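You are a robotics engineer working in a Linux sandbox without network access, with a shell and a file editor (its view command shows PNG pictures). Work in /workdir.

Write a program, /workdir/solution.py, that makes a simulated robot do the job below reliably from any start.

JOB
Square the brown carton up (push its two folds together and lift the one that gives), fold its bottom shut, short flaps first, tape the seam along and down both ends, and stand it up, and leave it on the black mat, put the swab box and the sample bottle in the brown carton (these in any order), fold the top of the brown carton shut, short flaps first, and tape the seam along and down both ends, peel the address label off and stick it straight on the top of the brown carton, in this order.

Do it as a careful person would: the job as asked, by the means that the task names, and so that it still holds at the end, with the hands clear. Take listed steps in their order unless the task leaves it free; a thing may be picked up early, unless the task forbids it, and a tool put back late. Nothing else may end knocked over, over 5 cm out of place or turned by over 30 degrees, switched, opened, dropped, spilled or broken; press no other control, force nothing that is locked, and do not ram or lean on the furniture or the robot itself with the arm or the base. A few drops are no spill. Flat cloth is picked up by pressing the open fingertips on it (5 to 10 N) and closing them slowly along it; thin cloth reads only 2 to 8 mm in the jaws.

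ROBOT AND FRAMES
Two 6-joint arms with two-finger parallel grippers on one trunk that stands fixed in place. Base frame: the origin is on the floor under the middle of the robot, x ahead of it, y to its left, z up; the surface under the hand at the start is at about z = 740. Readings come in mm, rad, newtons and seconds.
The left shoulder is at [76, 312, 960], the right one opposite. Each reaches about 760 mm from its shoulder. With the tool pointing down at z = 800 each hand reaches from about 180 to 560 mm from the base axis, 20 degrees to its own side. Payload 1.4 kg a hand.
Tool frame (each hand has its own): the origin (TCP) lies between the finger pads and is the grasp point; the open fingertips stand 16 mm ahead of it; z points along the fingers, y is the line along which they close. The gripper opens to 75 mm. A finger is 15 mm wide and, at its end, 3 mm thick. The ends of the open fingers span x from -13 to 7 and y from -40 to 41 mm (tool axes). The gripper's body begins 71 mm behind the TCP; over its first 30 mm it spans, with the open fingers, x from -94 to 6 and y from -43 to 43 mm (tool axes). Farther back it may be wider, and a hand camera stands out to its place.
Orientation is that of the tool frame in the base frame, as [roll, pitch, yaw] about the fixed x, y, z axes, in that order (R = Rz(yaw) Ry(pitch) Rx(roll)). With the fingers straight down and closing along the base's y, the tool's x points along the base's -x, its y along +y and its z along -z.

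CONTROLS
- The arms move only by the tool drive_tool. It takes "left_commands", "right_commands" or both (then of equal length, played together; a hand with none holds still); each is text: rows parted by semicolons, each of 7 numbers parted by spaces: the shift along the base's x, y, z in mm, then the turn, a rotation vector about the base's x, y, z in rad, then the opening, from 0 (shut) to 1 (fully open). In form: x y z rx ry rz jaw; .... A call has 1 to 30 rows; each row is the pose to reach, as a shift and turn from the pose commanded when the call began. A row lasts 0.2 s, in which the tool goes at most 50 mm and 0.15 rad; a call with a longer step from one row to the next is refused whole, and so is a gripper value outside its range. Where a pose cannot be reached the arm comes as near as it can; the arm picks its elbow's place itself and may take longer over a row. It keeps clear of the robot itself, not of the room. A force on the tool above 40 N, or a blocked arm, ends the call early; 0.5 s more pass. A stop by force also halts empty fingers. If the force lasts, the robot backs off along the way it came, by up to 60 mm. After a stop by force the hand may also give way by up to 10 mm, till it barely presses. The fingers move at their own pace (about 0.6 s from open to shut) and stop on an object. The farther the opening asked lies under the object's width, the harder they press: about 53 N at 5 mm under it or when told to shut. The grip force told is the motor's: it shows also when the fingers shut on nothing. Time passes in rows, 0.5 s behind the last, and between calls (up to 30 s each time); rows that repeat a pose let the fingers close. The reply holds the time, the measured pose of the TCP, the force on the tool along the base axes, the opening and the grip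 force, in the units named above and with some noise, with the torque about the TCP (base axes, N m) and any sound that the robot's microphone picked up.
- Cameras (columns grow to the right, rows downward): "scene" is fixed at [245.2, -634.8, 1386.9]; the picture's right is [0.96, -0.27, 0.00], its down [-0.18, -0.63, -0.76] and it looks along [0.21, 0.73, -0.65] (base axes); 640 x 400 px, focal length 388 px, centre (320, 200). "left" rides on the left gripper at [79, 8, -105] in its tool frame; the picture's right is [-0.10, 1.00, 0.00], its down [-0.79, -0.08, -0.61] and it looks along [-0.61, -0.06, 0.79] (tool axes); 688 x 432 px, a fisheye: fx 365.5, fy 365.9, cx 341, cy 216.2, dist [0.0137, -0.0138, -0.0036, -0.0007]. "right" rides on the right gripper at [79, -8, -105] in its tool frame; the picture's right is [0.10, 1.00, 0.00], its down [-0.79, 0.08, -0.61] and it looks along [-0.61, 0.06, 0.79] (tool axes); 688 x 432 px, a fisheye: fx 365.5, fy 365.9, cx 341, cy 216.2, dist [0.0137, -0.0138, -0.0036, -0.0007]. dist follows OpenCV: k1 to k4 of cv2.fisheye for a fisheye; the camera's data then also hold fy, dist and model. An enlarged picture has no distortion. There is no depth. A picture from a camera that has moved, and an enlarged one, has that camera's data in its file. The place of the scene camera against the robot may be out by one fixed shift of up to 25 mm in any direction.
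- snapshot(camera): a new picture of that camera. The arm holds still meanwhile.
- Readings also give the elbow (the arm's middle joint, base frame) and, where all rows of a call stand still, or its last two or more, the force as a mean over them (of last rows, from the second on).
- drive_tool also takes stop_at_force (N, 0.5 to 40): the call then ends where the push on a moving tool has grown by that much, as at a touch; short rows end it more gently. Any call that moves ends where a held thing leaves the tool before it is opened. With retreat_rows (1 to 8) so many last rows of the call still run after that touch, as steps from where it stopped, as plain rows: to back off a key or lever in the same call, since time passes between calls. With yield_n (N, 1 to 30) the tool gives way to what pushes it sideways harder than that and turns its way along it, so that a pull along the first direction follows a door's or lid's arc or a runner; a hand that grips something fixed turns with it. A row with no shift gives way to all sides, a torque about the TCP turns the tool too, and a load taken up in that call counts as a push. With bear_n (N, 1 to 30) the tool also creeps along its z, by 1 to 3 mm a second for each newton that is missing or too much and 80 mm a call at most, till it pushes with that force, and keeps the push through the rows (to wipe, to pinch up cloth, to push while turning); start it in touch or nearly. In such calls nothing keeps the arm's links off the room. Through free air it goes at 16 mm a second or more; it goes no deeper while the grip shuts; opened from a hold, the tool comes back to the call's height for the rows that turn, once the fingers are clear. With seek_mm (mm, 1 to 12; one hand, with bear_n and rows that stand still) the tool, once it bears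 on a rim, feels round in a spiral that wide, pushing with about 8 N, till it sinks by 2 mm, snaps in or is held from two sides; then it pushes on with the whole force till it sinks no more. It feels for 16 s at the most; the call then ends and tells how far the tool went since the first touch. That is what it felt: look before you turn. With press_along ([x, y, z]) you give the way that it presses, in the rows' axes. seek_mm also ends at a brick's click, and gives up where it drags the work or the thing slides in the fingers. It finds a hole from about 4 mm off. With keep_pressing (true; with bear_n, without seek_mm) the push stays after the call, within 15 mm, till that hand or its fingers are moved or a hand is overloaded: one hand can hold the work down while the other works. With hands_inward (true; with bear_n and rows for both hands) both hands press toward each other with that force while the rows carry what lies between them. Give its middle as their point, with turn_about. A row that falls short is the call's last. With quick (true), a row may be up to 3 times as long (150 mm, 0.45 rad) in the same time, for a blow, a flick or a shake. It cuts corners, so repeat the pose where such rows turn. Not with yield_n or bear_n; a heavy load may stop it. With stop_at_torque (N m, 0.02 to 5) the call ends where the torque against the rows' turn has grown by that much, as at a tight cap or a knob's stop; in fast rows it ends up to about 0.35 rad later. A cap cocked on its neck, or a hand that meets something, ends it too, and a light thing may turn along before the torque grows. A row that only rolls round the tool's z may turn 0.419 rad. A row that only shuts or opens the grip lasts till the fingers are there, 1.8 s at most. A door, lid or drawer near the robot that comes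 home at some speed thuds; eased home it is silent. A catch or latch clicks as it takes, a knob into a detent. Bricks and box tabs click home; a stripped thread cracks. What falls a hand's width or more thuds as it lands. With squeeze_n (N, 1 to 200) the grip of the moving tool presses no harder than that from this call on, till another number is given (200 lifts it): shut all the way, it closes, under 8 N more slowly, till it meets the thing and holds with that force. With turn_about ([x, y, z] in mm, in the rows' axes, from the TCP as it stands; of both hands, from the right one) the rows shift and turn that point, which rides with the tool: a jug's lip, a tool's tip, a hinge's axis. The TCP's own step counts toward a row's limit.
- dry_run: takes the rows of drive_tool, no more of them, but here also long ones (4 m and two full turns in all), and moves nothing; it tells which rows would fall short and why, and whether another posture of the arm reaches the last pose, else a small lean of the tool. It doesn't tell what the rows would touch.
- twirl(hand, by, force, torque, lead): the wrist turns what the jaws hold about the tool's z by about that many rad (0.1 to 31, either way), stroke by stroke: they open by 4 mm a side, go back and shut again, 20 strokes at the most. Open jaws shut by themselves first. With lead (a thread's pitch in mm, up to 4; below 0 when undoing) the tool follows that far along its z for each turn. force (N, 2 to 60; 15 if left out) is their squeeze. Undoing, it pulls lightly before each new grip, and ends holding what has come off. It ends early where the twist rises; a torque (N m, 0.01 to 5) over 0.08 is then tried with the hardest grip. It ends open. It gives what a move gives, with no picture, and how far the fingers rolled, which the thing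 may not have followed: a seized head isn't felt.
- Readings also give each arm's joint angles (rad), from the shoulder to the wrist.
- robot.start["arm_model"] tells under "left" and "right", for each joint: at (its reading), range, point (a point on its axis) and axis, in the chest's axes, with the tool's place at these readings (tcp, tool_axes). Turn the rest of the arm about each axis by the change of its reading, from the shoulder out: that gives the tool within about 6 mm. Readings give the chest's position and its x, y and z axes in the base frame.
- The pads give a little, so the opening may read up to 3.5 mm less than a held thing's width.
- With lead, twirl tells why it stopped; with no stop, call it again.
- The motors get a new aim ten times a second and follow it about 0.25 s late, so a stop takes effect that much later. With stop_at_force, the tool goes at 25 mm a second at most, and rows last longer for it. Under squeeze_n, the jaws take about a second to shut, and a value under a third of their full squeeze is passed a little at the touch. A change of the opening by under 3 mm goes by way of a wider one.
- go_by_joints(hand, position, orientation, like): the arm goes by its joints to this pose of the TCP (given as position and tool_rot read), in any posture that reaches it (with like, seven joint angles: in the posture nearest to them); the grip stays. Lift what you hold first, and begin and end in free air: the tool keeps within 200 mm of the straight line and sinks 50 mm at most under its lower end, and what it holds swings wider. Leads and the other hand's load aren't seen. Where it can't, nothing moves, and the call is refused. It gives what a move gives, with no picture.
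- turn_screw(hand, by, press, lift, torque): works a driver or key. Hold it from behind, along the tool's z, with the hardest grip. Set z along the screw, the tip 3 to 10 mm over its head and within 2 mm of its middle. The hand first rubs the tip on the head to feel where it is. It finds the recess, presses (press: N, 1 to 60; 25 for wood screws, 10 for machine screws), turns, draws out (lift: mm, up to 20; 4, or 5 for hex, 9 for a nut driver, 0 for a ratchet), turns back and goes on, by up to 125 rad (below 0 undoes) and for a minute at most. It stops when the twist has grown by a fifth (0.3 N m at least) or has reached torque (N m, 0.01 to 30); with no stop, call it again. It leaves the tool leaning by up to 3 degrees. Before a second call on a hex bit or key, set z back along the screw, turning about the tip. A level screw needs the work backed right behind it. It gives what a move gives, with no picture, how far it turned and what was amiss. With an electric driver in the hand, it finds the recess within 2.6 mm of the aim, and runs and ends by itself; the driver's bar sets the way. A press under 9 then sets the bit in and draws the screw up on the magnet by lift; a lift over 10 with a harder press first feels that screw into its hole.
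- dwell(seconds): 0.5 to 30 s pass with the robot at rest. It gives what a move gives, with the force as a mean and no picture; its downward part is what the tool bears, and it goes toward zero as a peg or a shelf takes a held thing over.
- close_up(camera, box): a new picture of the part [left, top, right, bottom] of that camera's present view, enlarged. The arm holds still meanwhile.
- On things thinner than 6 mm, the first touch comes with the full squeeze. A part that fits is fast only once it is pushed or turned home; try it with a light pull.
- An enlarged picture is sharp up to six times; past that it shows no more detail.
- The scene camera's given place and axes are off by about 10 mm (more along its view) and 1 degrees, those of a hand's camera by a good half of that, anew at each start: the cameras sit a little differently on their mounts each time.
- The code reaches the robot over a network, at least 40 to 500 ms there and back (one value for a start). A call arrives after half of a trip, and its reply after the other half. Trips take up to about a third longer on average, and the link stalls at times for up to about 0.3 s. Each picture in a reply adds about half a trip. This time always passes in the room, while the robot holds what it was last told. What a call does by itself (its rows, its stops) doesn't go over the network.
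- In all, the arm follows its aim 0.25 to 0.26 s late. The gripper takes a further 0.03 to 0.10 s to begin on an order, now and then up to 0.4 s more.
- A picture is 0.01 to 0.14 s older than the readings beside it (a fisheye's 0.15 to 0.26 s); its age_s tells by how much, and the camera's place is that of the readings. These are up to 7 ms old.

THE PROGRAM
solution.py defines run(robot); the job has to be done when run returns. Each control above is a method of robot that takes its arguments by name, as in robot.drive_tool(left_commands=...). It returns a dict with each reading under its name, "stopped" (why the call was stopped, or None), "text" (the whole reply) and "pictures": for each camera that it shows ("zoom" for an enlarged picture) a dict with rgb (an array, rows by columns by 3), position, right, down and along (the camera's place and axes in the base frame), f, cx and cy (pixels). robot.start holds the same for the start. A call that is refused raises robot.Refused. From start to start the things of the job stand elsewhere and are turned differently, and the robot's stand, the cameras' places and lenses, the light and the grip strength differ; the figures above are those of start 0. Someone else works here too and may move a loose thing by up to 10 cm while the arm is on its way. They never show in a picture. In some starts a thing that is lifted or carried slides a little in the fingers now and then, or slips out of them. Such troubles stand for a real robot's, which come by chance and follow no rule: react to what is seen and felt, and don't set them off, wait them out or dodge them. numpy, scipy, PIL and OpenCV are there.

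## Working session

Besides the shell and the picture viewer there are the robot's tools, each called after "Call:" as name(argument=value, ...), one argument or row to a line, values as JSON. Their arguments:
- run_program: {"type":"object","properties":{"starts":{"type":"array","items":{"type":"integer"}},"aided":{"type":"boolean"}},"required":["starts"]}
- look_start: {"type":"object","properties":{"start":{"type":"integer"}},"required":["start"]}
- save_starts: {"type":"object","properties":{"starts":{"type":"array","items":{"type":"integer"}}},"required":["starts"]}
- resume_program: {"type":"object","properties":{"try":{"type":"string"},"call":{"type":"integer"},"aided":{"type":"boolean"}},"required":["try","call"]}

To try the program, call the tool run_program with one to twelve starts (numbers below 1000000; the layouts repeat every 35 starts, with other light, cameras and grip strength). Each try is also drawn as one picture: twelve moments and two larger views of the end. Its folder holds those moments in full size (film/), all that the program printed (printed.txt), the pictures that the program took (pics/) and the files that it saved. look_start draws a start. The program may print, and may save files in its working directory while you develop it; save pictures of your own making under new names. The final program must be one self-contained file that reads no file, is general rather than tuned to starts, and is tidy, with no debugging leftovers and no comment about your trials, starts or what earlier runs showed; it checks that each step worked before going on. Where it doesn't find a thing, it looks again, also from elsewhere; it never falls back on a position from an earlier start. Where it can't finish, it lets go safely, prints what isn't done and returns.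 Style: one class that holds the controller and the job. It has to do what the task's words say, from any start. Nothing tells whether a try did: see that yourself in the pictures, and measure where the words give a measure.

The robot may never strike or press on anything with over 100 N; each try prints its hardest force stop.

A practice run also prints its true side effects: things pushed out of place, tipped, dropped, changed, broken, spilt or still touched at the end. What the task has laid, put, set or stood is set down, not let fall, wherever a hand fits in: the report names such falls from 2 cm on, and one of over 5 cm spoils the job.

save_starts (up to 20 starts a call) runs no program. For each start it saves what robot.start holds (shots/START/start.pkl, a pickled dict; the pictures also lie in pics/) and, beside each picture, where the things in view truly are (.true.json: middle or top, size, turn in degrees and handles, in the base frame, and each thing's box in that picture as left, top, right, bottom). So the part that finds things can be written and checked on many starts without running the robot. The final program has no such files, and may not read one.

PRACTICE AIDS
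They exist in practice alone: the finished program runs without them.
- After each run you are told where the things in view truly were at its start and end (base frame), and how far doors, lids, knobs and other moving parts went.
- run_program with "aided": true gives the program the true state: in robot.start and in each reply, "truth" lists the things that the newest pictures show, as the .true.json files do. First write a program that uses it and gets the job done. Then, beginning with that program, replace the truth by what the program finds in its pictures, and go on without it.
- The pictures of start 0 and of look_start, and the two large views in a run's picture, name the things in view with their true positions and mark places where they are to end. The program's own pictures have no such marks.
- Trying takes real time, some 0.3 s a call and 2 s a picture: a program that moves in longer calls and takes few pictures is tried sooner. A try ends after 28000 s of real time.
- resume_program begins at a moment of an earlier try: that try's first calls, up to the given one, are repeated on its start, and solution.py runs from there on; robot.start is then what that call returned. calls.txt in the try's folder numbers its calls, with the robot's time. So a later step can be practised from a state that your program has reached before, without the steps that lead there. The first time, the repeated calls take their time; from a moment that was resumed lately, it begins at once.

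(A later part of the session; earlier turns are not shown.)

```bash
cd /workdir; cat src/a_base.py src/b_things.py
```

```text
"""Squares, tapes, fills and labels a carton with two arms, guided by the hand cameras.

Lengths are in mm, angles in degrees and forces in N.  The arms' readings are off by some
degrees, so every picture also serves to calibrate them against the edges of the mat.  A place
is (x, y, yaw) on the table.  The carton is worked on with its seam along the base's y.
"""
from types import SimpleNamespace

import cv2
import numpy as np
from scipy.sparse.csgraph import dijkstra
from scipy.spatial.distance import cdist
from scipy.spatial.transform import Rotation

# ----------------------------------------------------------------------------- geometry

X, Y, Z = np.eye(3)
ZERO = np.zeros(3)
DOWN = np.diag([-1.0, 1.0, -1.0])


def vec(*parts):
    return np.stack(np.broadcast_arrays(*parts), -1).astype(float)


def norm(v):
    return np.linalg.norm(v, axis=-1)


def unit(v):
    return v / (norm(v)[..., None] + 1e-12)


def sin(angle):
    return np.sin(np.radians(angle))


def cos(angle):
    return np.cos(np.radians(angle))


def atan(y, x):
    return np.degrees(np.arctan2(y, x))


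def wrap(angle, period=360):
    return (angle + period / 2) % period - period / 2


def about(axis, angle):
    R = np.zeros(np.shape(angle) + (3, 3))
    i, j = (axis + 1) % 3, (axis + 2) % 3
    R[..., axis, axis] = 1
    R[..., i, i] = R[..., j, j] = cos(angle)
    R[..., j, i], R[..., i, j] = sin(angle), -sin(angle)
    return R


def rx(angle):
    return about(0, angle)


def ry(angle):
    return about(1, angle)


def rz(angle):
    return about(2, angle)


def spin(vector):
    return Rotation.from_rotvec(np.radians(vector)).as_matrix()


def spin_of(R):
    return np.degrees(Rotation.from_matrix(R).as_rotvec())


def back(R):
    return np.swapaxes(R, -1, -2)


def grid(*axes):
    return np.stack(np.meshgrid(*axes, indexing="ij"), -1).reshape(-1, len(axes)).astype(float)


def at(place, point):
    """Where a point of a thing lies when the thing is at that place."""
    place = np.asarray(place, float)
    return place * (1, 1, 0) + (rz(place[..., 2]) @ np.asarray(point, float)[..., None])[..., 0]


def block(length, width, low, high, x=0.0, y=0.0):
    """Corners of a box: the lower ring, then the upper ring."""
    ring = [(x + a * length / 2, y + b * width / 2) for a, b in ((-1, -1), (1, -1), (1, 1), (-1, 1))]
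    return np.array([(*corner, z) for z in (low, high) for corner in ring])


def drum(radius, low, high, x=0.0, y=0.0):
    ring = np.arange(0, 360, 30)
    return np.vstack([vec(x + 1.02 * radius * cos(ring), y + 1.02 * radius * sin(ring), z) for z in (low, high)])


def solid(place, corners):
    """The box round these corners, as an obstacle: centre, half sizes, axes."""
    low, high = corners.min(0), corners.max(0)
    return at(place, (low + high) / 2), (high - low) / 2, rz(place[2])


def box_gap(centres, radii, solids):
    """The least gap between a set of balls (last axis) and the solids."""
    gap = np.full(centres.shape[:-2], np.inf)
    for middle, half, axes in solids:
        out = np.abs((centres - middle) @ axes) - half
        distance = norm(np.maximum(out, 0)) + np.minimum(out.max(-1), 0)
        gap = np.minimum(gap, (distance - radii).min(-1))
    return gap


def climb(score, centre, spread, rng, first=1200, rounds=11):
    """Maximises a score of many guesses at once, by a narrowing random search."""
    spread = np.asarray(spread, float)
    guesses = np.vstack([centre, centre + spread * rng.uniform(-1, 1, (first, len(spread)))])
    for step in 0.2 * 0.62 ** np.arange(rounds):
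        best = guesses[np.argsort(-score(guesses))[:10]]
        moved = np.repeat(best, 10, axis=0) + step * spread * rng.normal(size=(100, len(spread)))
        guesses = np.vstack([best, moved])
    scores = score(guesses)
    return guesses[scores.argmax()], scores.max()


def slopes(function, x):
    value = function(x)
    return value, np.stack([(function(x + step) - value) / 0.01 for step in 0.01 * np.eye(len(x))], 1)


# ----------------------------------------------------------------------------- the arms

SIDES = {"left": 1, "right": -1}
LOWEST = np.array([-140.0, -88, 2, -88, -88, -118])
HIGHEST = np.array([140.0, 118, 175, 88, 88, 118])
STIFFNESS = np.array([300, 350, 350, 14, 13, 8]) * 1000 * np.pi / 180  # N mm a degree
SWEEP = np.array([7, 7, 6, 4, 3, 2])  # about how far a degree of each joint moves the hand
UPPER_ARM, FOREARM, FOREARM_BEND, WRIST = 264.0, 252.2, 13.76, 74.0
FLANGE = vec(44, 0, 166.5)  # from the wrist's centre to the TCP
TIP = vec(1.5, 0, 16)  # the middle of the shut fingertips
APEXES = vec(6, (-39, 39), 14.5)  # the open fingertips' outermost corners, as the camera sees them
NO_FIX = np.zeros(18)  # a fix holds joint offsets, the foot's shift and turn, the camera's shift and turn
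FIX_SPREAD = np.repeat([2.5, 3, 0.8, 6, 0.8], [6, 3, 3, 3, 3])
PLAY = np.repeat([1.0, 0.25], 3)  # what a fix cannot tell of a camera's pose


def forward(side, fix, q):
    """The tool's pose (p, R), the joints' origins and their axes."""
    a, b, c, d, e, f = np.moveaxis(q + fix[:6], -1, 0)
    swing = spin(fix[9:12]) @ rz(a)
    wrist = swing @ ry(b + c + d - 180)
    R = wrist @ rx(e) @ DOWN @ rz(f)
    foot = vec(60, 300 * side, 960) + fix[6:9] + 0 * swing[..., 0]
    shoulder = foot + 20 * swing[..., 0]
    elbow = shoulder + UPPER_ARM * (swing @ ry(b))[..., 2]
    knuckle = elbow + FOREARM * (swing @ ry(b + c - FOREARM_BEND))[..., 2]
    centre = knuckle - WRIST * wrist[..., 2]
    axes = [swing[..., 2]] + [swing[..., 1]] * 3 + [wrist[..., 0], R[..., 2]]
    origins = [foot, shoulder, elbow, knuckle, centre, centre]
    return SimpleNamespace(p=centre + R @ FLANGE, R=R, origins=np.stack(origins, -2), axes=np.stack(axes, -2))


def inverse(side, fix, p, R):
    """The joint readings for a tool pose, and how many degrees they keep from their limits."""
    foot = spin(fix[9:12])
    centre = (p - R @ FLANGE - vec(60, 300 * side, 960) - fix[6:9]) @ foot
    a = atan(centre[..., 1], centre[..., 0])
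    local = back(foot @ rz(a)) @ R
    e = np.degrees(np.arcsin(np.clip(local[..., 1, 2], -1, 1)))
    pitch = wrap(atan(-local[..., 0, 2], -local[..., 2, 2]) + 60) - 60
    roll = back(ry(pitch) @ rx(e) @ DOWN) @ local
    out = np.hypot(centre[..., 0], centre[..., 1]) - 20 + WRIST * sin(pitch)
    up = centre[..., 2] + WRIST * cos(pitch)
    fold = (out ** 2 + up ** 2 - UPPER_ARM ** 2 - FOREARM ** 2) / (2 * UPPER_ARM * FOREARM)
    bend = np.degrees(np.arccos(np.clip(fold, -1, 1)))
    b = atan(out, up) - atan(FOREARM * sin(bend), UPPER_ARM + FOREARM * cos(bend))
    c = bend + FOREARM_BEND
    q = vec(a, b, c, pitch + 180 - b - c, e, atan(roll[..., 1, 0], roll[..., 0, 0])) - fix[:6]
    slack = np.minimum(q - LOWEST, HIGHEST - q).min(-1)
    return q, np.minimum(slack, 150 * (0.985 - fold))


def hand_balls(jaw):
    """Balls (x, y, z, radius) that fill the gripper and its camera, in the tool's frame."""
    fingers = ((13, -2, 5, 2.5), (0, -13, 4, 4), (-18, -27, 3, 5.5), (-36, -40, 0, 8), (-52, -70, -2, 11))
    balls = [(x, side * (37.5 * jaw + radius), z, radius)
             for side in (1, -1) for z, low, high, radius in fingers
             for x in np.linspace(low, high, 2 + (high - low > 25))]
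    balls += [(x, y, -76, 17) for x in (-79, -54, -29, -4) for y in (-27, 0, 27)]
    balls += [(-40, 0, z, 30) for z in (-110, -145)] + [(-78, 0, -100, 16)]
    balls += [(x, 0, -125, 9) for x in (10, 35, 60)] + [(93, 0, -122, 18)]
    return np.array(balls, float)


def arm_balls(pose, held):
    """Centres and radii of balls that fill an arm in these poses, from the hand to the foot."""
    foot, shoulder, elbow, knuckle, centre = np.moveaxis(pose.origins[..., :5, :], -2, 0)
    links = ((centre, centre - 20 * pose.axes[..., 5, :], 34, 2), (knuckle, centre + 50 * pose.axes[..., 4, :], 34, 2),
             (elbow, knuckle, 40, 6), (shoulder, elbow, 42, 5), (foot - 50 * Z, shoulder, 50, 2))
    centres = [pose.p[..., None, :] + held[:, :3] @ back(pose.R)]
    centres += [np.linspace(start, end, count, axis=-2) for start, end, _, count in links]
    radii = [held[:, 3]] + [np.full(count, radius) for _, _, radius, count in links]
    return np.concatenate(centres, -2), np.concatenate(radii)


def aim(p, R, jaw=None, force=ZERO, point=TIP):
    """A pose to go to: a point of the tool at p, where it presses with that force."""
    return SimpleNamespace(p=np.asarray(p, float), R=R, jaw=jaw, force=np.asarray(force, float), point=point)


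def on(place, p, R, jaw=None, force=ZERO, point=TIP):
    """An aim given in the frame of a thing at that place."""
    return aim(at(place, p), rz(place[..., 2]) @ R, jaw, at(place * Z, force), point)


def shifted(target, by, jaw=None):
    return aim(target.p + by, target.R, target.jaw if jaw is None else jaw, ZERO, target.point)


def pressing(target, force):
    return aim(target.p, target.R, target.jaw, force, target.point)


def over(target, side, height, jaw=None):
    """The aim drawn back along the fingers; far from the shoulder, the hand also leans back toward it."""
    out = (target.p - vec(60, 300 * side, 0)) * (1, 1, 0)
    R = spin(np.cross(unit(out), Z) * height * np.clip((norm(out)[..., None] - 330) / 1000, 0, 0.2)) @ target.R
    return aim(target.p - height * R[..., 2], R, target.jaw if jaw is None else jaw, ZERO, target.point)


def both(way):
    """The aims of both hands, from a function of the side."""
    return {hand: way(side) for hand, side in SIDES.items()}


def leaning(side, pitch, lean):
    """Fingers down, the hand pitched toward the robot and leaning to its own side."""
    return ry(-pitch) @ rx(-side * lean) @ DOWN


# ----------------------------------------------------------------------------- pictures

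FOCAL, WIDTH, HEIGHT = 340.0, 1000, 620  # the pinhole camera that the fisheyes are redrawn as
MIDDLE = vec(WIDTH / 2, HEIGHT / 2)


def project(eye, points):
    local = (points - eye[0]) @ eye[1]
    return MIDDLE + FOCAL * local[..., :2] / np.maximum(local[..., 2:], 10)


def rays(pixels):
    return unit(np.concatenate([(pixels - MIDDLE) / FOCAL, np.ones_like(pixels[..., :1])], -1))


def nudged(eye, change):
    return eye[0] + change[:3], spin(change[3:]) @ eye[1]


def sample(image, pixels):
    pixels = pixels.astype(np.float32)
    return cv2.remap(image, pixels[..., 0], pixels[..., 1], cv2.INTER_LINEAR, borderMode=cv2.BORDER_REPLICATE)


def ramp(value, middle, width):
    return np.clip((value - middle) / width, -1, 1)


def evidence(view, kind):
    """For each pixel, from -1 to 1, whether it shows that colour; 0 where it cannot tell."""
    if kind not in view.maps:
        red, yellow, light = view.red, view.yellow, view.light
        brown = np.minimum(ramp(red + yellow, 0.24, 0.1), ramp(red, 0.05, 0.06))
        gaudy = ramp(red + yellow, 0.8, 0.15)
        found = {
            "brown": lambda: np.minimum(brown, (1 - gaudy) / 2),
            "gaudy": lambda: np.minimum(gaudy, ramp(red, 0.2, 0.1)),
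            "green": lambda: np.minimum(ramp(-red, 0.3, 0.12), ramp(yellow, -0.12, 0.1)),
            "blue": lambda: np.minimum(ramp(-yellow, 0.42, 0.12), ramp(light, -1.5, 0.2)),
            "dark": lambda: np.minimum(ramp(-light, 0.42, 0.2), ramp(-light - 8 * (red + yellow), 1.25, 0.45))
            * (1 - brown) / 2,
            "white": lambda: np.minimum(ramp(light, -0.55, 0.25), ramp(-yellow, 0.035, 0.03)),
        }[kind]()
        view.maps[kind] = np.where(view.hidden, 0, found).astype(np.float32)
    return view.maps[kind]


def cover(view, kind, outlines):
    """The evidence for a colour summed over the silhouettes of prisms, given their corners' pixels."""
    if kind not in view.sums:
        view.sums[kind] = cv2.integral(evidence(view, kind), sdepth=cv2.CV_32F)
    outlines = outlines.astype(np.float32) + 0.5
    count = outlines.shape[1] // 2
    ring, following = np.arange(count), (np.arange(count) + 1) % count
    starts = outlines[:, None, np.r_[ring, ring + count, ring]]
    spans = outlines[:, None, np.r_[following, following + count, ring + count]] - starts
    cuts = np.linspace(outlines[..., 1].min(1), outlines[..., 1].max(1), 29, axis=1, dtype=np.float32)
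    upper, lower = cuts[:, :-1], cuts[:, 1:]
    along = ((upper + lower)[..., None] / 2 - starts[..., 1]) / (spans[..., 1] + 1e-4)
    columns, crossed = starts[..., 0] + along * spans[..., 0], np.abs(along - 0.5) <= 0.5
    left, right = np.where(crossed, columns, 1e4).min(2), np.where(crossed, columns, -1e4).max(2)
    corners = ((right, lower, 1), (left, lower, -1), (right, upper, -1), (left, upper, 1))
    return sum(sign * sample(view.sums[kind], np.stack([np.clip(x, -1, WIDTH), np.clip(y, -1, HEIGHT)], -1))
               for x, y, sign in corners).sum(1)


def match(views, shape, places):
    """How well a shape, a list of (colour, corners, weight), fits the pictures at each place."""
    return sum(weight * cover(view, kind, project(view.eye, at(places[:, None], corners)))
               for view in views for kind, corners, weight in shape)


def fill(views, shape, place):
    """The share of a shape's silhouettes that shows its colours, and the share that is in sight."""
    right = seen = whole = 0
    for view in views:
        for kind, corners, _ in shape:
            hull = cv2.convexHull(project(view.eye, at(place, corners)).clip(-3000, 3000).astype(np.int32))
            values = evidence(view, kind)[cv2.fillConvexPoly(np.zeros((HEIGHT, WIDTH), np.uint8), hull, 1) > 0]
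            right, seen, whole = right + (values > 0).sum(), seen + (values != 0).sum(), whole + cv2.contourArea(hull)
    return right / (seen + 1), seen / (whole + 1)


def rim(length, width, z):
    """Points along the edges of a rectangle, and the edges' outward normals."""
    corners = block(length, width, z, z)[:4]
    spans = np.roll(corners, -1, 0) - corners
    steps = np.linspace(0.03, 0.97, 36)[:, None, None]
    return (corners + steps * spans).reshape(-1, 3), np.tile(unit(np.cross(spans, Z)), (36, 1))


def find_edges(view, eye, points, normals, kind, reach):
    """Seeks a colour's edge near these points; gives which were found, and their planes through the camera."""
    pixels = project(eye, points)
    along = unit(project(eye, points + np.cross(Z, normals)) - pixels)
    across = along[:, ::-1] * (1, -1)
    across *= np.sign(((project(eye, points + normals) - pixels) * across).sum(1))[:, None]
    offsets = np.arange(-reach - 5, reach + 6)
    line = (pixels[:, None] + offsets[:, None] * across[:, None]).clip(-1, WIDTH)
    colour = sample(evidence(view, kind), line)
    windows = np.lib.stride_tricks.sliding_window_view(colour, 11, axis=1)
    step = np.minimum(windows[..., :3].mean(2), -windows[..., -3:].mean(2))
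    sharp = windows[..., :5].mean(2) - windows[..., 6:].mean(2)
    best = np.argmax((step + sharp) * (1 - 0.3 * np.abs(offsets[5:-5]) / reach), 1)
    found = step[np.arange(len(best)), best] > 0.45
    pixels = pixels + across * (best - reach)[:, None]
    profile = sample(view.rgb, (pixels[:, None] + np.arange(-4, 4.1, 0.5)[:, None] * across[:, None]).clip(-1, WIDTH))
    outside = profile[:, -3:].mean(1, keepdims=True)
    contrast = profile[:, :3].mean(1, keepdims=True) - outside
    inside = ((profile - outside) * contrast).sum(2) / ((contrast ** 2).sum(2) + 1e-6)
    pixels = pixels + across * (inside.clip(0, 1).sum(1) / 2 - 4.25)[:, None]
    return found, unit(np.cross(rays(pixels), rays(pixels + along)))


def misfit(eye, points, planes):
    """By about how many pixels the points miss their planes."""
    local = ((points - eye[0])[..., None, :] @ eye[1])[..., 0, :]
    return FOCAL * (unit(local) * planes).sum(-1)


# ----------------------------------------------------------------------------- the things

TABLE, MAT_TOP = 740.0, 742.0
MAT_SIZE, FLAT_SIZE = (290, 390), (241, 342)
RIMS = {"mat": (*rim(*MAT_SIZE, MAT_TOP), "dark", 1.2), "flat": (*rim(*FLAT_SIZE, 751), "brown", 3.5)}
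PLATFORM = solid(ZERO, block(336, 880, 800, 868))
FURNITURE = {  # round the mat
    "rack": block(600, 600, 0, 2000, 355, 680),
    "leaflet": block(300, 500, TABLE, 1010, 370, 0),
    "wall": block(300, 3000, 0, 2000, 520, 0),
    "towel": block(190, 400, TABLE, 798, -25, -615),
    "clutter": block(300, 300, TABLE, 800, 220, -650),
}
END, SIDE, BOARD, FLAP = 103.5, 73.5, 3.5, 70.0  # the carton's half length, half width, board and flaps


def roofed(top):
    """Corners of the carton with its long flaps sprung half open."""
    ring = ((-SIDE, MAT_TOP), (SIDE, MAT_TOP), (SIDE, top), (16, top + 40), (-16, top + 40), (-SIDE, top))
    return np.array([(x, y, z) for y in (-END, END) for x, z in ring])


SHAPES = {
    "mat": [("dark", block(MAT_SIZE[0] + more, MAT_SIZE[1] + more, MAT_TOP, MAT_TOP), weight)
            for more, weight in ((0, 2.1), (20, -1), (-20, -1))],
    "flat": [("brown", block(*FLAT_SIZE, 745, 751), 1)],
    "lying tube": [("brown", block(241, 2 * END, MAT_TOP, 889), 1)],
    "standing tube": [("brown", block(2 * SIDE, 2 * END, MAT_TOP, 983), 1)],
    "tall": [("brown", block(2 * SIDE, 2 * END, MAT_TOP, 916), 1)],
    "lying": [("brown", block(174, 2 * END, MAT_TOP, 889), 1)],
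    "shut": [("brown", block(2 * SIDE, 2 * END, MAT_TOP, 849), 1)],
    "tall roofed": [("brown", roofed(916), 1)],
    "roofed": [("brown", roofed(849), 1)],
    "box": [("green", block(105, 45, TABLE, 780), 1)],
    "bottle": [("blue", drum(19, 798, 814), 1)],
    "gun": [("gaudy", block(120, 22, 755, 783, -93, -17), 1), ("gaudy", drum(55, 745, 795, 37, 7.5), 1)],
    "label": [("white", block(114, 76, 815, 815), 1), ("dark", block(118, 120, TABLE, 814, 26), 1),
              ("dark", block(114, 76, 815, 815), -2)],
}
HAUNTS = {  # the hand that handles a thing, and the middle and spread of its places round the mat
    "gun": ("right", (50, -320, 0), (170, 130, 180)),
    "box": ("left", (0, 240, 0), (230, 160, 90)),
    "bottle": ("left", (20, 210, 0), (250, 190, 0)),
    "label": ("left", (130, 270, 0), (130, 110, 50)),
}
BULK = {
    "label": [block(118, 120, TABLE, 816, 26), block(114, 76, 811, 816)],
    "bottle": [drum(23, TABLE, 814)],
    "gun": [block(130, 24, TABLE, 785, -88, -17), block(112, 112, TABLE, 798, 37, 7.5),
            block(65, 48, TABLE, 798, 122, -40)],
}
BALLS = {  # balls that fill the things that are carried
    "gun": np.array([(x, -17, 769, 17) for x in range(-140, -30, 20)] + [(105, -30, 769, 22)]
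                    + [(37 + 30 * cos(a), 7.5 + 30 * sin(a), 769, 30) for a in range(0, 360, 45)]
                    + [(141, -50, z, 12.5) for z in (754, 769, 784)] + [(125, -30, z, 7) for z in (749, 769, 789)]),
    "box": grid((-32, 0, 32), [0], [760], [29]),
    "bottle": grid([0], [0], (764, 792), [28]),
    "label": grid((-25, 5, 37), (-18, 18), [812], [22]),
}
GRIPS = {  # the fingers' opening before the grip, their squeeze, and the width that they then read
    "gun": (0.7, 200, 20), "box": (0.82, 25, 44), "bottle": (0.82, 25, 37),
}
SQUARING_HANDS = (0, 0, 30, 28), (-40, 0, 16, 16), (40, 25, 35, 30)  # liked, least and most
HANDLES = {"box": 775 * Z, "bottle": 812 * Z}  # where the TCP is in the grip
BY_THE_BUTT = vec(-75, -17, 766), DOWN  # the two grips on the gun's handle
BY_THE_NECK = vec(-52, -17, 766), rz(180) @ DOWN
GUN_WEIGHT, GUN_BALANCE = 4.3, vec(10, -5, 769)
ROLLER, ROLLER_RADIUS = (vec(141, -50, 769) - BY_THE_NECK[0]) @ BY_THE_NECK[1], 12.5  # in the tool's frame


def tube(angle):
    """Corners of the carton opened by that angle, about the middle of the long wall that it lies on."""
    lean, rise = 140 * cos(angle), 140 * sin(angle) + 2 * BOARD
    ring = ((-END, 0 * rise), (END, 0 * rise), (END - lean, rise), (-END - lean, rise))
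    return np.stack([vec(x, y, MAT_TOP + z) for x in (-120.5, 120.5) for y, z in ring], -2)


def pinch(place, side, point, pitch, off=0, force=0):
    """A shut hand on an end wall of the carton; the carton can pivot between two such."""
    return on(place, point + side * (END + off) * Y, leaning(side, pitch, 38), 0, -side * force * Y)
```

```bash
cd /workdir; cat src/c_core.py
```

```text
class Packer:
    """The controller of both arms, and the job."""

    def __init__(self, robot):
        self.robot = robot
        self.rng = np.random.default_rng(0)
        self.arms = {hand: SimpleNamespace(side=side, fix=NO_FIX, jaw=1.0, weight=0.0, balance=ZERO,
                                           held=None, cargo=np.zeros((0, 4)), colours=[], visited=[], apexes=None)
                     for hand, side in SIDES.items()}
        self.places = {}  # where each thing was last seen
        self.solids = {}  # what the arms keep clear of
        self.sightings = []  # edges of known outlines in pictures, for the calibration
        self.read(robot.start)
        for hand, arm in self.arms.items():
            self.rest(hand)
            picture = robot.start["pictures"][hand]
            p, R = arm.sent
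            axes = Rotation.from_matrix(np.c_[picture["right"], picture["down"], picture["along"]]).as_matrix()
            arm.mount = (picture["position"] - p) @ R, R.T @ axes
            lens = [[picture["f"], 0, picture["cx"]], [0, picture["fy"], picture["cy"]], [0, 0, 1]]
            pinhole = [[FOCAL, 0, MIDDLE[0]], [0, FOCAL, MIDDLE[1]], [0, 0, 1]]
            arm.lens = cv2.fisheye.initUndistortRectifyMap(
                np.array(lens), np.array(picture["dist"], float), np.eye(3), np.array(pinhole), (WIDTH, HEIGHT),
                cv2.CV_32FC1)

    # ------------------------------------------------------------------------- moving

    def call(self, control, **arguments):
        reply = getattr(self.robot, control)(**arguments)
        if "left_tool_rot" in reply:
            self.read(reply)
        return reply

    def read(self, reply):
        self.reply = {key: value for key, value in reply.items() if key != "pictures"}
        for hand, arm in self.arms.items():
            R = Rotation.from_euler("xyz", reply[hand + "_tool_rot"]).as_matrix()
            arm.q = inverse(arm.side, NO_FIX, np.array(reply[hand + "_position"]), R)[0]
            arm.width = reply[hand + "_width"]

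    def rest(self, hand):
        """Takes the arm's measured pose as the commanded one."""
        arm = self.arms[hand]
        pose = forward(arm.side, NO_FIX, arm.q)
        arm.sent, arm.ordered, arm.goal, arm.force, arm.bias = (pose.p, pose.R), arm.q, arm.q, ZERO, np.zeros(6)

    def pose(self, hand, q=None):
        arm = self.arms[hand]
        return forward(arm.side, arm.fix, arm.q if q is None else q)

    def where(self, hand, point=TIP):
        pose = self.pose(hand)
        return pose.p + pose.R @ point

    def joints(self, hand, target):
        arm = self.arms[hand]
        return inverse(arm.side, arm.fix, target.p - target.R @ target.point, target.R)

    def order(self, hand, q, force=ZERO, point=TIP):
        """What the soft joints must be told so as to stand at q, bear their load and press with that force."""
        arm, pose = self.arms[hand], self.pose(hand, q)
        torque = 0
        for push, spot in ((force, point), (arm.weight * Z, arm.balance)):
            lever = (pose.p + pose.R @ spot)[..., None, :] - pose.origins
            torque = torque + (np.cross(pose.axes, lever) * push[..., None, :]).sum(-1)
        return np.clip(q + torque / STIFFNESS + arm.bias, LOWEST + 0.7, HIGHEST - 0.7)

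    def drive(self, orders, jaws, hold=0, **options):
        """Plays lists of joint orders and openings, with rows between where a step would be too long."""
        marks = {hand: np.c_[np.vstack([self.arms[hand].ordered, q]), np.r_[self.arms[hand].jaw, jaws[hand]]]
                 for hand, q in orders.items()}
        counts = 1
        for hand, mark in marks.items():
            pose = forward(SIDES[hand], NO_FIX, np.linspace(mark[:-1, :6], mark[1:, :6], 9))
            turns = norm(spin_of((pose.R[1:] @ back(pose.R[:-1])).reshape(-1, 3, 3))).reshape(8, -1)
            steps = np.maximum(norm(np.diff(pose.p, axis=0)) / 44, turns / 7.8).max(0) * 8
            counts = np.maximum(counts, np.ceil(steps).astype(int))
        times = np.concatenate([k + np.arange(1, n + 1) / n for k, n in enumerate(counts)] + [[len(counts)] * hold])
        heard = ""
        while len(times):
            rows = {hand: vec(*(np.interp(times[:30], np.arange(len(mark)), column) for column in mark.T))
                    for hand, mark in marks.items()}
            poses = {hand: forward(SIDES[hand], NO_FIX, row[:, :6]) for hand, row in rows.items()}
            turns = {hand: np.radians(spin_of(pose.R @ self.arms[hand].sent[1].T)) for hand, pose in poses.items()}
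            count = min(np.argmax(np.r_[norm(turn) > 2.4, True]) for turn in turns.values())
            for hand, pose in poses.items():
                arm = self.arms[hand]
                table = np.c_[pose.p - arm.sent[0], turns[hand], rows[hand][:, 6]][:count]
                options[hand + "_commands"] = ";".join(" ".join("%.5f" % x for x in row) for row in table)
                arm.sent = pose.p[count - 1], pose.R[count - 1]
                arm.ordered, arm.jaw = rows[hand][count - 1, :6], rows[hand][count - 1, 6]
            reply = self.call("drive_tool", **options)
            if reply["stopped"] or "out of reach" in reply["text"]:
                for hand in marks:
                    self.rest(hand)
                raise RuntimeError("a move was cut short: %s" % (reply["stopped"] or "out of reach"))
            heard += "".join(line for line in reply["text"].splitlines() if line.startswith("heard"))
            times = times[count:]
        return heard

    def move(self, speed=30, hold=0, **ways):
        """Moves the hands in straight lines through their aims, at so many mm a row."""
        ways = {hand: way if isinstance(way, list) else [way] for hand, way in ways.items()}
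        orders, jaws = {hand: [] for hand in ways}, {hand: [self.arms[hand].jaw] for hand in ways}
        state = {hand: (self.arms[hand].goal, self.arms[hand].force) for hand in ways}
        for leg in range(max(map(len, ways.values()))):
            spans, count = {}, 1
            for hand, way in ways.items():
                target, pose = way[min(leg, len(way) - 1)], self.pose(hand, state[hand][0])
                shift, turn = target.p - pose.p - pose.R @ target.point, spin_of(target.R @ pose.R.T)
                spans[hand] = target, shift, turn
                count = max(count, norm(shift) / speed, norm(turn) / 6, norm(target.force - state[hand][1]) / 6)
            to_go = np.linspace(1, 0, int(np.ceil(count)) + 1)[1:, None]
            for hand, (target, shift, turn) in spans.items():
                q, slack = self.joints(hand, aim(target.p - to_go * shift, spin(-to_go * turn) @ target.R,
                                                 point=target.point))
                if slack.min() < -1:
                    raise RuntimeError("the %s hand cannot reach %s" % (hand, target.p.round()))
                force = target.force + to_go * (state[hand][1] - target.force)
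                orders[hand] += list(self.order(hand, q, force, target.point))
                jaw = jaws[hand][-1] if target.jaw is None else target.jaw
                jaws[hand] += list(jaw + to_go[:, 0] * (jaws[hand][-1] - jaw))
                state[hand] = q[-1], target.force
        for hand in ways:
            self.arms[hand].goal, self.arms[hand].force = state[hand]
        return self.drive(orders, {hand: jaw[1:] for hand, jaw in jaws.items()}, hold)

    def lag(self, hand, point=TIP):
        """From where the point of the tool is to where it should be."""
        goal = self.pose(hand, self.arms[hand].goal)
        return goal.p + goal.R @ point - self.where(hand, point)

    def trim(self, hand, point=TIP, touching=None, gain=0.8):
        """Makes the next orders allow for the lag, except along the direction of a touch."""
        arm = self.arms[hand]
        if touching is None:
            arm.bias = arm.bias + gain * (arm.goal - arm.q)
        else:
            lag, goal = self.lag(hand, point), self.pose(hand, arm.goal)
            lag = lag - touching * (lag @ touching)
            arm.bias = arm.bias + gain * (inverse(arm.side, arm.fix, goal.p + lag, goal.R)[0] - arm.goal)

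    def reach(self, speed=20, within=1.5, **targets):
        """Moves through free air and corrects until the hands are there."""
        for _ in range(4):
            self.move(speed, 1, **targets)
            if all(norm(self.lag(hand, target.point)) < within for hand, target in targets.items()):
                return
            for hand in targets:
                self.trim(hand)

    def grip(self, hand, jaw, squeeze=200):
        """Only opens or shuts the fingers; gives the opening in mm."""
        self.drive({hand: [self.arms[hand].ordered]}, {hand: [jaw]}, 5 if jaw == 0 else 2, squeeze_n=squeeze)
        return self.arms[hand].width

    # ------------------------------------------------------------------------- planning

    def balls(self, hand, q=None, jaw=None):
        arm = self.arms[hand]
        return arm_balls(self.pose(hand, q), np.vstack([arm.cargo, hand_balls(arm.jaw if jaw is None else jaw)]))

    def obstacles(self, ignore=()):
        return [box for name, boxes in self.solids.items() if name not in ignore for box in boxes]

    def room(self, hand, q, jaw=None, ignore=()):
        """The gap between the arm in these postures and the table, the things and the other arm."""
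        centres, radii = self.balls(hand, q, jaw)
        gap = box_gap(centres[..., :-2, :], radii[:-2], [PLATFORM, *self.obstacles(ignore)])
        bulky = radii > (9 if "fingers" in ignore else 0)
        gap = np.minimum(gap, (centres[..., 2] - radii)[..., bulky].min(-1) - MAT_TOP)
        if "arm" not in ignore:
            others, sizes = self.balls("left" if hand == "right" else "right")
            apart = (cdist(centres.reshape(-1, 3), others) - sizes).min(1).reshape(centres.shape[:-1]) - radii
            gap = np.minimum(gap, apart.min(-1) - 12)
        return gap

    def route(self, hand, goal, jaw, hints):
        """Postures that lead clear of everything to the goal, by a lazy search of a random road map."""
        arm = self.arms[hand]
        ends = np.array([arm.goal, goal])
        pose = self.pose(hand, ends)
        clear = [inverse(arm.side, arm.fix, pose.p + way * far, pose.R)
                 for way in (Z, -pose.R[..., 2], unit(Z - pose.R[..., 2])) for far in (30, 70, 120, 180)]
        between = np.linspace(*ends, 110) + self.rng.normal(size=(110, 6)) * (25, 0, 0, 0, 20, 15)
        between[:, 1:4] = self.rng.uniform((-50, 35, -25), (45, 125, 84), (110, 3))
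        near = np.linspace(*ends, 70) + self.rng.normal(size=(70, 6)) * 13 - (0, 10, 5, 0, 0, 0)
        nodes = np.vstack([q[slack > 3] for q, slack in clear] + [between, near, *hints])
        nodes = nodes.clip(LOWEST + (4, 4, 4, 4, 12, 4), HIGHEST - (4, 4, 4, 4, 12, 4))
        nodes = np.vstack([ends, nodes[self.room(hand, nodes, jaw) > 12]])
        start_gaps = self.room(hand, ends, jaw)
        cost = cdist(nodes * SWEEP, nodes * SWEEP) + 60
        checked = set()
        for _ in range(500):
            distance, before = dijkstra(cost, indices=1, return_predecessors=True)
            if distance[0] > 1e5:
                break
            path = [0]
            while path[-1] != 1:
                path.append(before[path[-1]])
            for i, j in zip(path, path[1:]):
                if (i, j) not in checked:
                    q = np.linspace(nodes[i], nodes[j], int(cost[i, j] / 22))
                    needed = np.minimum(22, (start_gaps - 2 + 0.15 * cdist(q * SWEEP, ends * SWEEP)).min(1))
                    if (self.room(hand, q, jaw) < needed).any():
                        cost[i, j] = cost[j, i] = np.inf
                        break
                    checked.add((i, j))
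            else:
                return nodes[path[1:]]
        return None

    def travel(self, hand, goal, jaw=None, hints=(), hold=0):
        """Takes one arm round all obstacles to a posture or an aim."""
        arm = self.arms[hand]
        if isinstance(goal, SimpleNamespace):
            jaw, (goal, slack) = goal.jaw, self.joints(hand, goal)
            if slack < 0:
                raise RuntimeError("the %s hand cannot reach its next pose" % hand)
        jaw = arm.jaw if jaw is None else jaw
        for _ in range(3):
            path = self.route(hand, goal, max(jaw, arm.width / 75), hints)
            if path is not None:
                break
        else:
            raise RuntimeError("the %s hand finds no free way" % hand)
        marks = np.vstack([arm.goal, path])
        path = np.vstack([np.linspace(a, b, 2 + int(np.abs(b - a).max() / 25))[1:] for a, b in zip(marks, path)])
        arm.goal, arm.force, arm.bias = goal, ZERO, np.zeros(6)
        self.drive({hand: self.order(hand, path)}, {hand: [jaw] * len(path)}, hold)
        return marks

    def park(self, hand):
        """Draws the arm back to its own side, above the robot's platform."""
        self.travel(hand, vec(10 * SIDES[hand], -22, 118, 74, 0, 0))

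    def bring(self, **targets):
        """Takes both hands to their aims, one after the other."""
        for hand, other in (("left", "right"), ("right", "left")):
            if self.room(hand, self.joints(hand, targets[hand])[0], ignore=[*self.solids, "fingers"]) > 15:
                self.travel(hand, targets[hand])
                self.travel(other, targets[other])
                return
        self.park("right")
        self.travel("left", targets["left"])
        self.travel("right", targets["right"])

    def leeway(self, ways, ignore=(), other_arm=False):
        """For each variant of the hands' aims: the least of the room round the arms and thrice the joints' slack."""
        worst = np.inf
        for hand, way in ways.items():
            for target in way:
                q, slack = self.joints(hand, target)
                room = self.room(hand, q, target.jaw, ["fingers", *ignore] + ["arm"] * (not other_arm))
                worst = np.minimum(worst, np.minimum(3 * slack, room))
        return worst

    def choose(self, leeway, liked, low, high, enough=25):
        """Of a plan's settings within bounds, those with enough leeway that lie nearest to the liked ones."""
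        liked, low, high = (np.array(values, float) for values in (liked, low, high))

        def score(settings):
            inside = settings.clip(low, high)
            cost = (((settings - liked) / (high - low + 1e-6)) ** 2).sum(1)
            return np.minimum(leeway(*inside.T), enough) - 12 * cost

        best = climb(score, (low + high) / 2, (high - low) / 2, self.rng, 500, 7)[0].clip(low, high)
        return best, float(leeway(*best[:, None])[0])

    # ------------------------------------------------------------------------- seeing

    def eye(self, hand, q, fix=None):
        """The pose of a hand's camera."""
        arm = self.arms[hand]
        fix = arm.fix if fix is None else fix
        pose, (p, R) = forward(arm.side, fix, q), nudged(arm.mount, fix[12:])
        return pose.p + pose.R @ p, pose.R @ R

    def develop(self, hand, picture):
        """Redraws a picture without distortion, in colours taken against the table's, with the arms masked."""
        arm = self.arms[hand]
        rgb = cv2.remap(np.asarray(picture["rgb"], np.float32), *arm.lens, cv2.INTER_LINEAR, borderValue=(-999,) * 3)
        outside = rgb[..., 0] < 0
        rgb = np.maximum(rgb, 0)
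        tone = np.log(cv2.GaussianBlur(rgb, (0, 0), 0.9) + 2)
        tones = np.stack([tone[..., 0] - tone[..., 1], tone[..., 1] - tone[..., 2], tone.mean(2)])
        own = np.zeros((HEIGHT, WIDTH), np.uint8)
        parts = [[(x, side * (arm.width / 2 + out), z) for z, ends, thick in sections for x in ends for out in (0, thick)]
                 for side in (1, -1)
                 for sections in (((17, (-6, 8), 3), (-10, (-25, 8), 7)), ((-10, (-25, 8), 7), (-58, (-60, 4), 27)))]
        for part in parts + [grid((-94, 6), (-50, 50), (-61, -63))]:
            pixels = project(nudged(arm.mount, arm.fix[12:]), np.array(part, float))
            cv2.fillConvexPoly(own, cv2.convexHull(pixels.astype(np.int32)), 1)
        grey = np.median(tones[:, (own > 0) & ~outside][:, ::7], 1)
        few = tones[:, ~outside][:, ::23]
        pale = (np.abs(few[0] + few[1] - grey[0] - grey[1] - 0.08) < 0.13) & (few[2] > np.percentile(few[2], 72))
        if pale.mean() > 0.03:
            arm.colours.append(np.median(few[:, pale], 1))
        red, yellow, light = tones - np.median(arm.colours or [grey + (0.02, 0.08, 1.2)], 0).astype("f4")[:, None, None]
        hidden = cv2.dilate(own | outside, np.ones((9, 9) if arm.apexes is not None else (27, 27), np.uint8))
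        eye = self.eye(hand, arm.q)
        centres, radii = self.balls("left" if hand == "right" else "right")
        for pixel, centre, radius in zip(project(eye, centres), (centres - eye[0]) @ eye[1], radii):
            if centre[2] > 0.35 * norm(centre):
                size = FOCAL * (radius + 10) * norm(centre) / centre[2] ** 2
                cv2.circle(hidden, (int(pixel[0]), int(pixel[1])), int(size), 1, -1)
        return SimpleNamespace(hand=hand, q=arm.q, eye=eye, rgb=rgb, red=red, yellow=yellow, light=light,
                               hidden=hidden > 0, maps={}, sums={})

    def register(self, view, names, reaches=(10, 5, 3), spread=(4, 1)):
        """Fits a picture's camera pose to the edges of the mat or the flat carton, and notes them."""
        change, spread = np.zeros(6), np.repeat(spread, 3)
        for reach in reaches:
            parts = []
            for name in names:
                points, normals, kind, noise = RIMS[name]
                place = self.places[name]
                found, planes = find_edges(view, nudged(view.eye, change), at(place, points),
                                           normals @ rz(place[2]).T, kind, reach)
                count = found.sum()
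                parts.append((points[found], at(place, points[found]), planes[found], np.full(count, noise),
                              np.full(count, name == "flat")))
            points, spots, planes, noise, on_flat = (np.concatenate(column) for column in zip(*parts))
            if len(points) < 20:
                return False
            for _ in range(4):
                miss, slope = slopes(lambda x: misfit(nudged(view.eye, x), spots, planes) / noise, change)
                weighted = slope.T / (1 + (miss / (0.22 * reach)) ** 2)
                change = change - np.linalg.solve(weighted @ slope + np.diag(spread ** -2.0),
                                                  weighted @ miss + change / spread ** 2)
        good = np.flatnonzero(np.abs(miss) < 0.9)
        if len(good) < max(20, 0.6 * len(miss)):
            return False
        view.eye = nudged(view.eye, change)
        keep = self.rng.permutation(good)[:48]
        play = slope[keep] * PLAY
        whiten = np.linalg.inv(np.linalg.cholesky(np.eye(len(keep)) + play @ play.T)) / noise[keep]
        self.sightings.append(SimpleNamespace(hand=view.hand, q=view.q, points=points[keep], planes=planes[keep],
                                              on_flat=on_flat[keep], whiten=whiten))
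        return True

    def calibrate(self, flat_place):
        """Fits both arms' fixes and the mat's place to all sightings; gives the place of the sighted flat carton."""
        hands = list(self.arms)
        groups = [[s for s in self.sightings if s.hand == hand] for hand in hands]
        sizes = [len(s.points) for group in groups for s in group]

        def misses(x):
            parts, tips = [], []
            for hand, group, fix in zip(hands, groups, x[:36].reshape(2, 18)):
                if group:
                    eyes = zip(*self.eye(hand, np.array([s.q for s in group]), fix))
                    on_mat, on_flat = (rz(x[k + 2]).T for k in (36, 39))
                    for s, (p, R) in zip(group, eyes):
                        spots = np.where(s.on_flat[:, None], s.points @ on_flat + (x[39], x[40], 0),
                                         s.points @ on_mat + (x[36], x[37], 0))
                        parts.append(s.whiten @ (FOCAL * (unit((spots - p) @ R) * s.planes).sum(1)))
                arm = self.arms[hand]
                if arm.apexes is not None:
                    tips.append((project(nudged(arm.mount, fix[12:]), APEXES) - arm.apexes).ravel())
            return np.concatenate(parts + tips + [x[:36] / np.tile(FIX_SPREAD, 2), [x[38] / 2]])

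        x = np.r_[self.arms["left"].fix, self.arms["right"].fix, self.places["mat"], flat_place]
        for _ in range(4):
            miss, slope = slopes(misses, x)
            errors = np.array([(part ** 2).sum() for part in np.split(miss, np.cumsum(sizes))[:-1]])
            weights = np.ones(len(miss))
            weights[:sum(sizes)] = np.repeat(1 / (1 + errors / max(30, 3 * np.median(errors))), sizes)
            weighted = slope.T * weights
            step = np.linalg.solve(weighted @ slope + 1e-6 * np.eye(len(x)), weighted @ miss)
            x = x - step
            if np.abs(step).max() < 0.3:
                break
        self.arms["left"].fix, self.arms["right"].fix, self.places["mat"] = x[:18], x[18:36], x[36:39]
        return x[39:]

    def snap(self, hand):
        return self.develop(hand, self.call("snapshot", camera=hand)["pictures"][hand])

    def vantage(self, hand, target, distance, steep, novelty, ignore):
        """A posture from which the camera has a free sight of the target, not far off and not used before."""
        arm, count = self.arms[hand], 4000
        facing = rz(self.rng.uniform(-180, 180, count)) @ ry(self.rng.uniform(*steep, count) - 90) @ DOWN
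        eyes = target - facing[..., 2] * self.rng.uniform(*distance, (count, 1))
        R = facing @ rz(self.rng.uniform(-180, 180, count)) @ ry(22)
        q, slack = inverse(arm.side, arm.fix, eyes - R @ arm.mount[0], R)
        usable = (slack > 6) & (np.abs(q[:, 4]) < 65)
        q, eyes = q[usable], eyes[usable]
        cost = norm((q - arm.q) * SWEEP)
        if arm.visited:
            cost -= novelty * cdist(q, arm.visited).min(1).clip(0, 60)
        others, sizes = self.balls("left" if hand == "right" else "right")
        for batch in np.array_split(np.argsort(cost), 1 + len(cost) // 50):
            sight = np.linspace(eyes[batch], np.broadcast_to(target, (len(batch), 3)), 12, axis=1)[:, :-1]
            past_arm = (cdist(sight.reshape(-1, 3), others) - sizes).min(1).reshape(-1, 11) - np.linspace(20, 90, 11)
            free = (self.room(hand, q[batch], 1) > 30) & (past_arm.min(1) > 0)
            free &= box_gap(sight, 15, self.obstacles(ignore)) > 0
            if free.any():
                arm.visited.append(q[batch[free.argmax()]])
                return arm.visited[-1]
        return None

    def peer(self, hand, target, distance=(290, 400), steep=(50, 88), novelty=6, ignore=("carton",)):
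        """Goes where the target can be seen and takes a picture."""
        goal = self.vantage(hand, target, distance, steep, novelty, ignore)
        if goal is None:
            self.park("left" if hand == "right" else "right")
            goal = self.vantage(hand, target, (distance[0], distance[1] + 150), (30, 88), novelty, ignore)
        if goal is None:
            raise RuntimeError("the %s camera finds no free view" % hand)
        self.travel(hand, goal, 1, hold=1)
        return self.snap(hand)

    def look(self, hand, target, **options):
        """A picture of the target whose camera pose is fitted to the mat, which also refines the calibration."""
        view = self.peer(hand, target, **options)
        if self.register(view, ["mat"]):
            self.sighted_flat = self.calibrate(self.sighted_flat)
        return view

    def fit(self, views, name, near, spread, first=1200):
        """The place near another where a shape fits the pictures best, and its score."""
        return climb(lambda places: match(views, SHAPES[name], places), np.asarray(near, float), spread, self.rng,
                     first)

    def note(self, name, place, shape=None):
        """Remembers where a thing is, also as an obstacle."""
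        shape = shape or name
        self.places[name] = place
        self.solids[name] = [solid(place, corners) for corners in BULK.get(shape) or [SHAPES[shape][0][1]]]

    def find_apexes(self, hand, views):
        """Finds the open fingertips in the pictures: they are what stays dark in all."""
        arm = self.arms[hand]
        light = np.max([view.light + 2 * (view.red + view.yellow) for view in views], 0)
        apexes = []
        for column, row in project(arm.mount, APEXES).astype(int):
            patch = cv2.resize(light[row - 30:row + 50, column - 40:column + 40], None, fx=4, fy=4)
            dark = np.percentile(patch[240:], 15)
            parts = cv2.connectedComponents((patch < dark + 0.55).astype(np.uint8))[1]
            rows, columns = np.nonzero(parts == np.bincount(parts[-1], minlength=2)[1:].argmax() + 1)
            if not len(rows) or rows.min() < 8 or (rows < rows.min() + 40).sum() > 2000:
                return
            apexes.append((column - 40.4 + columns[rows < rows.min() + 6].mean() / 4, row - 30.4 + rows.min() / 4))
        if (np.abs(np.diff(apexes - project(arm.mount, APEXES), axis=0)) < (20, 7)).all():
            arm.apexes = np.array(apexes)
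```

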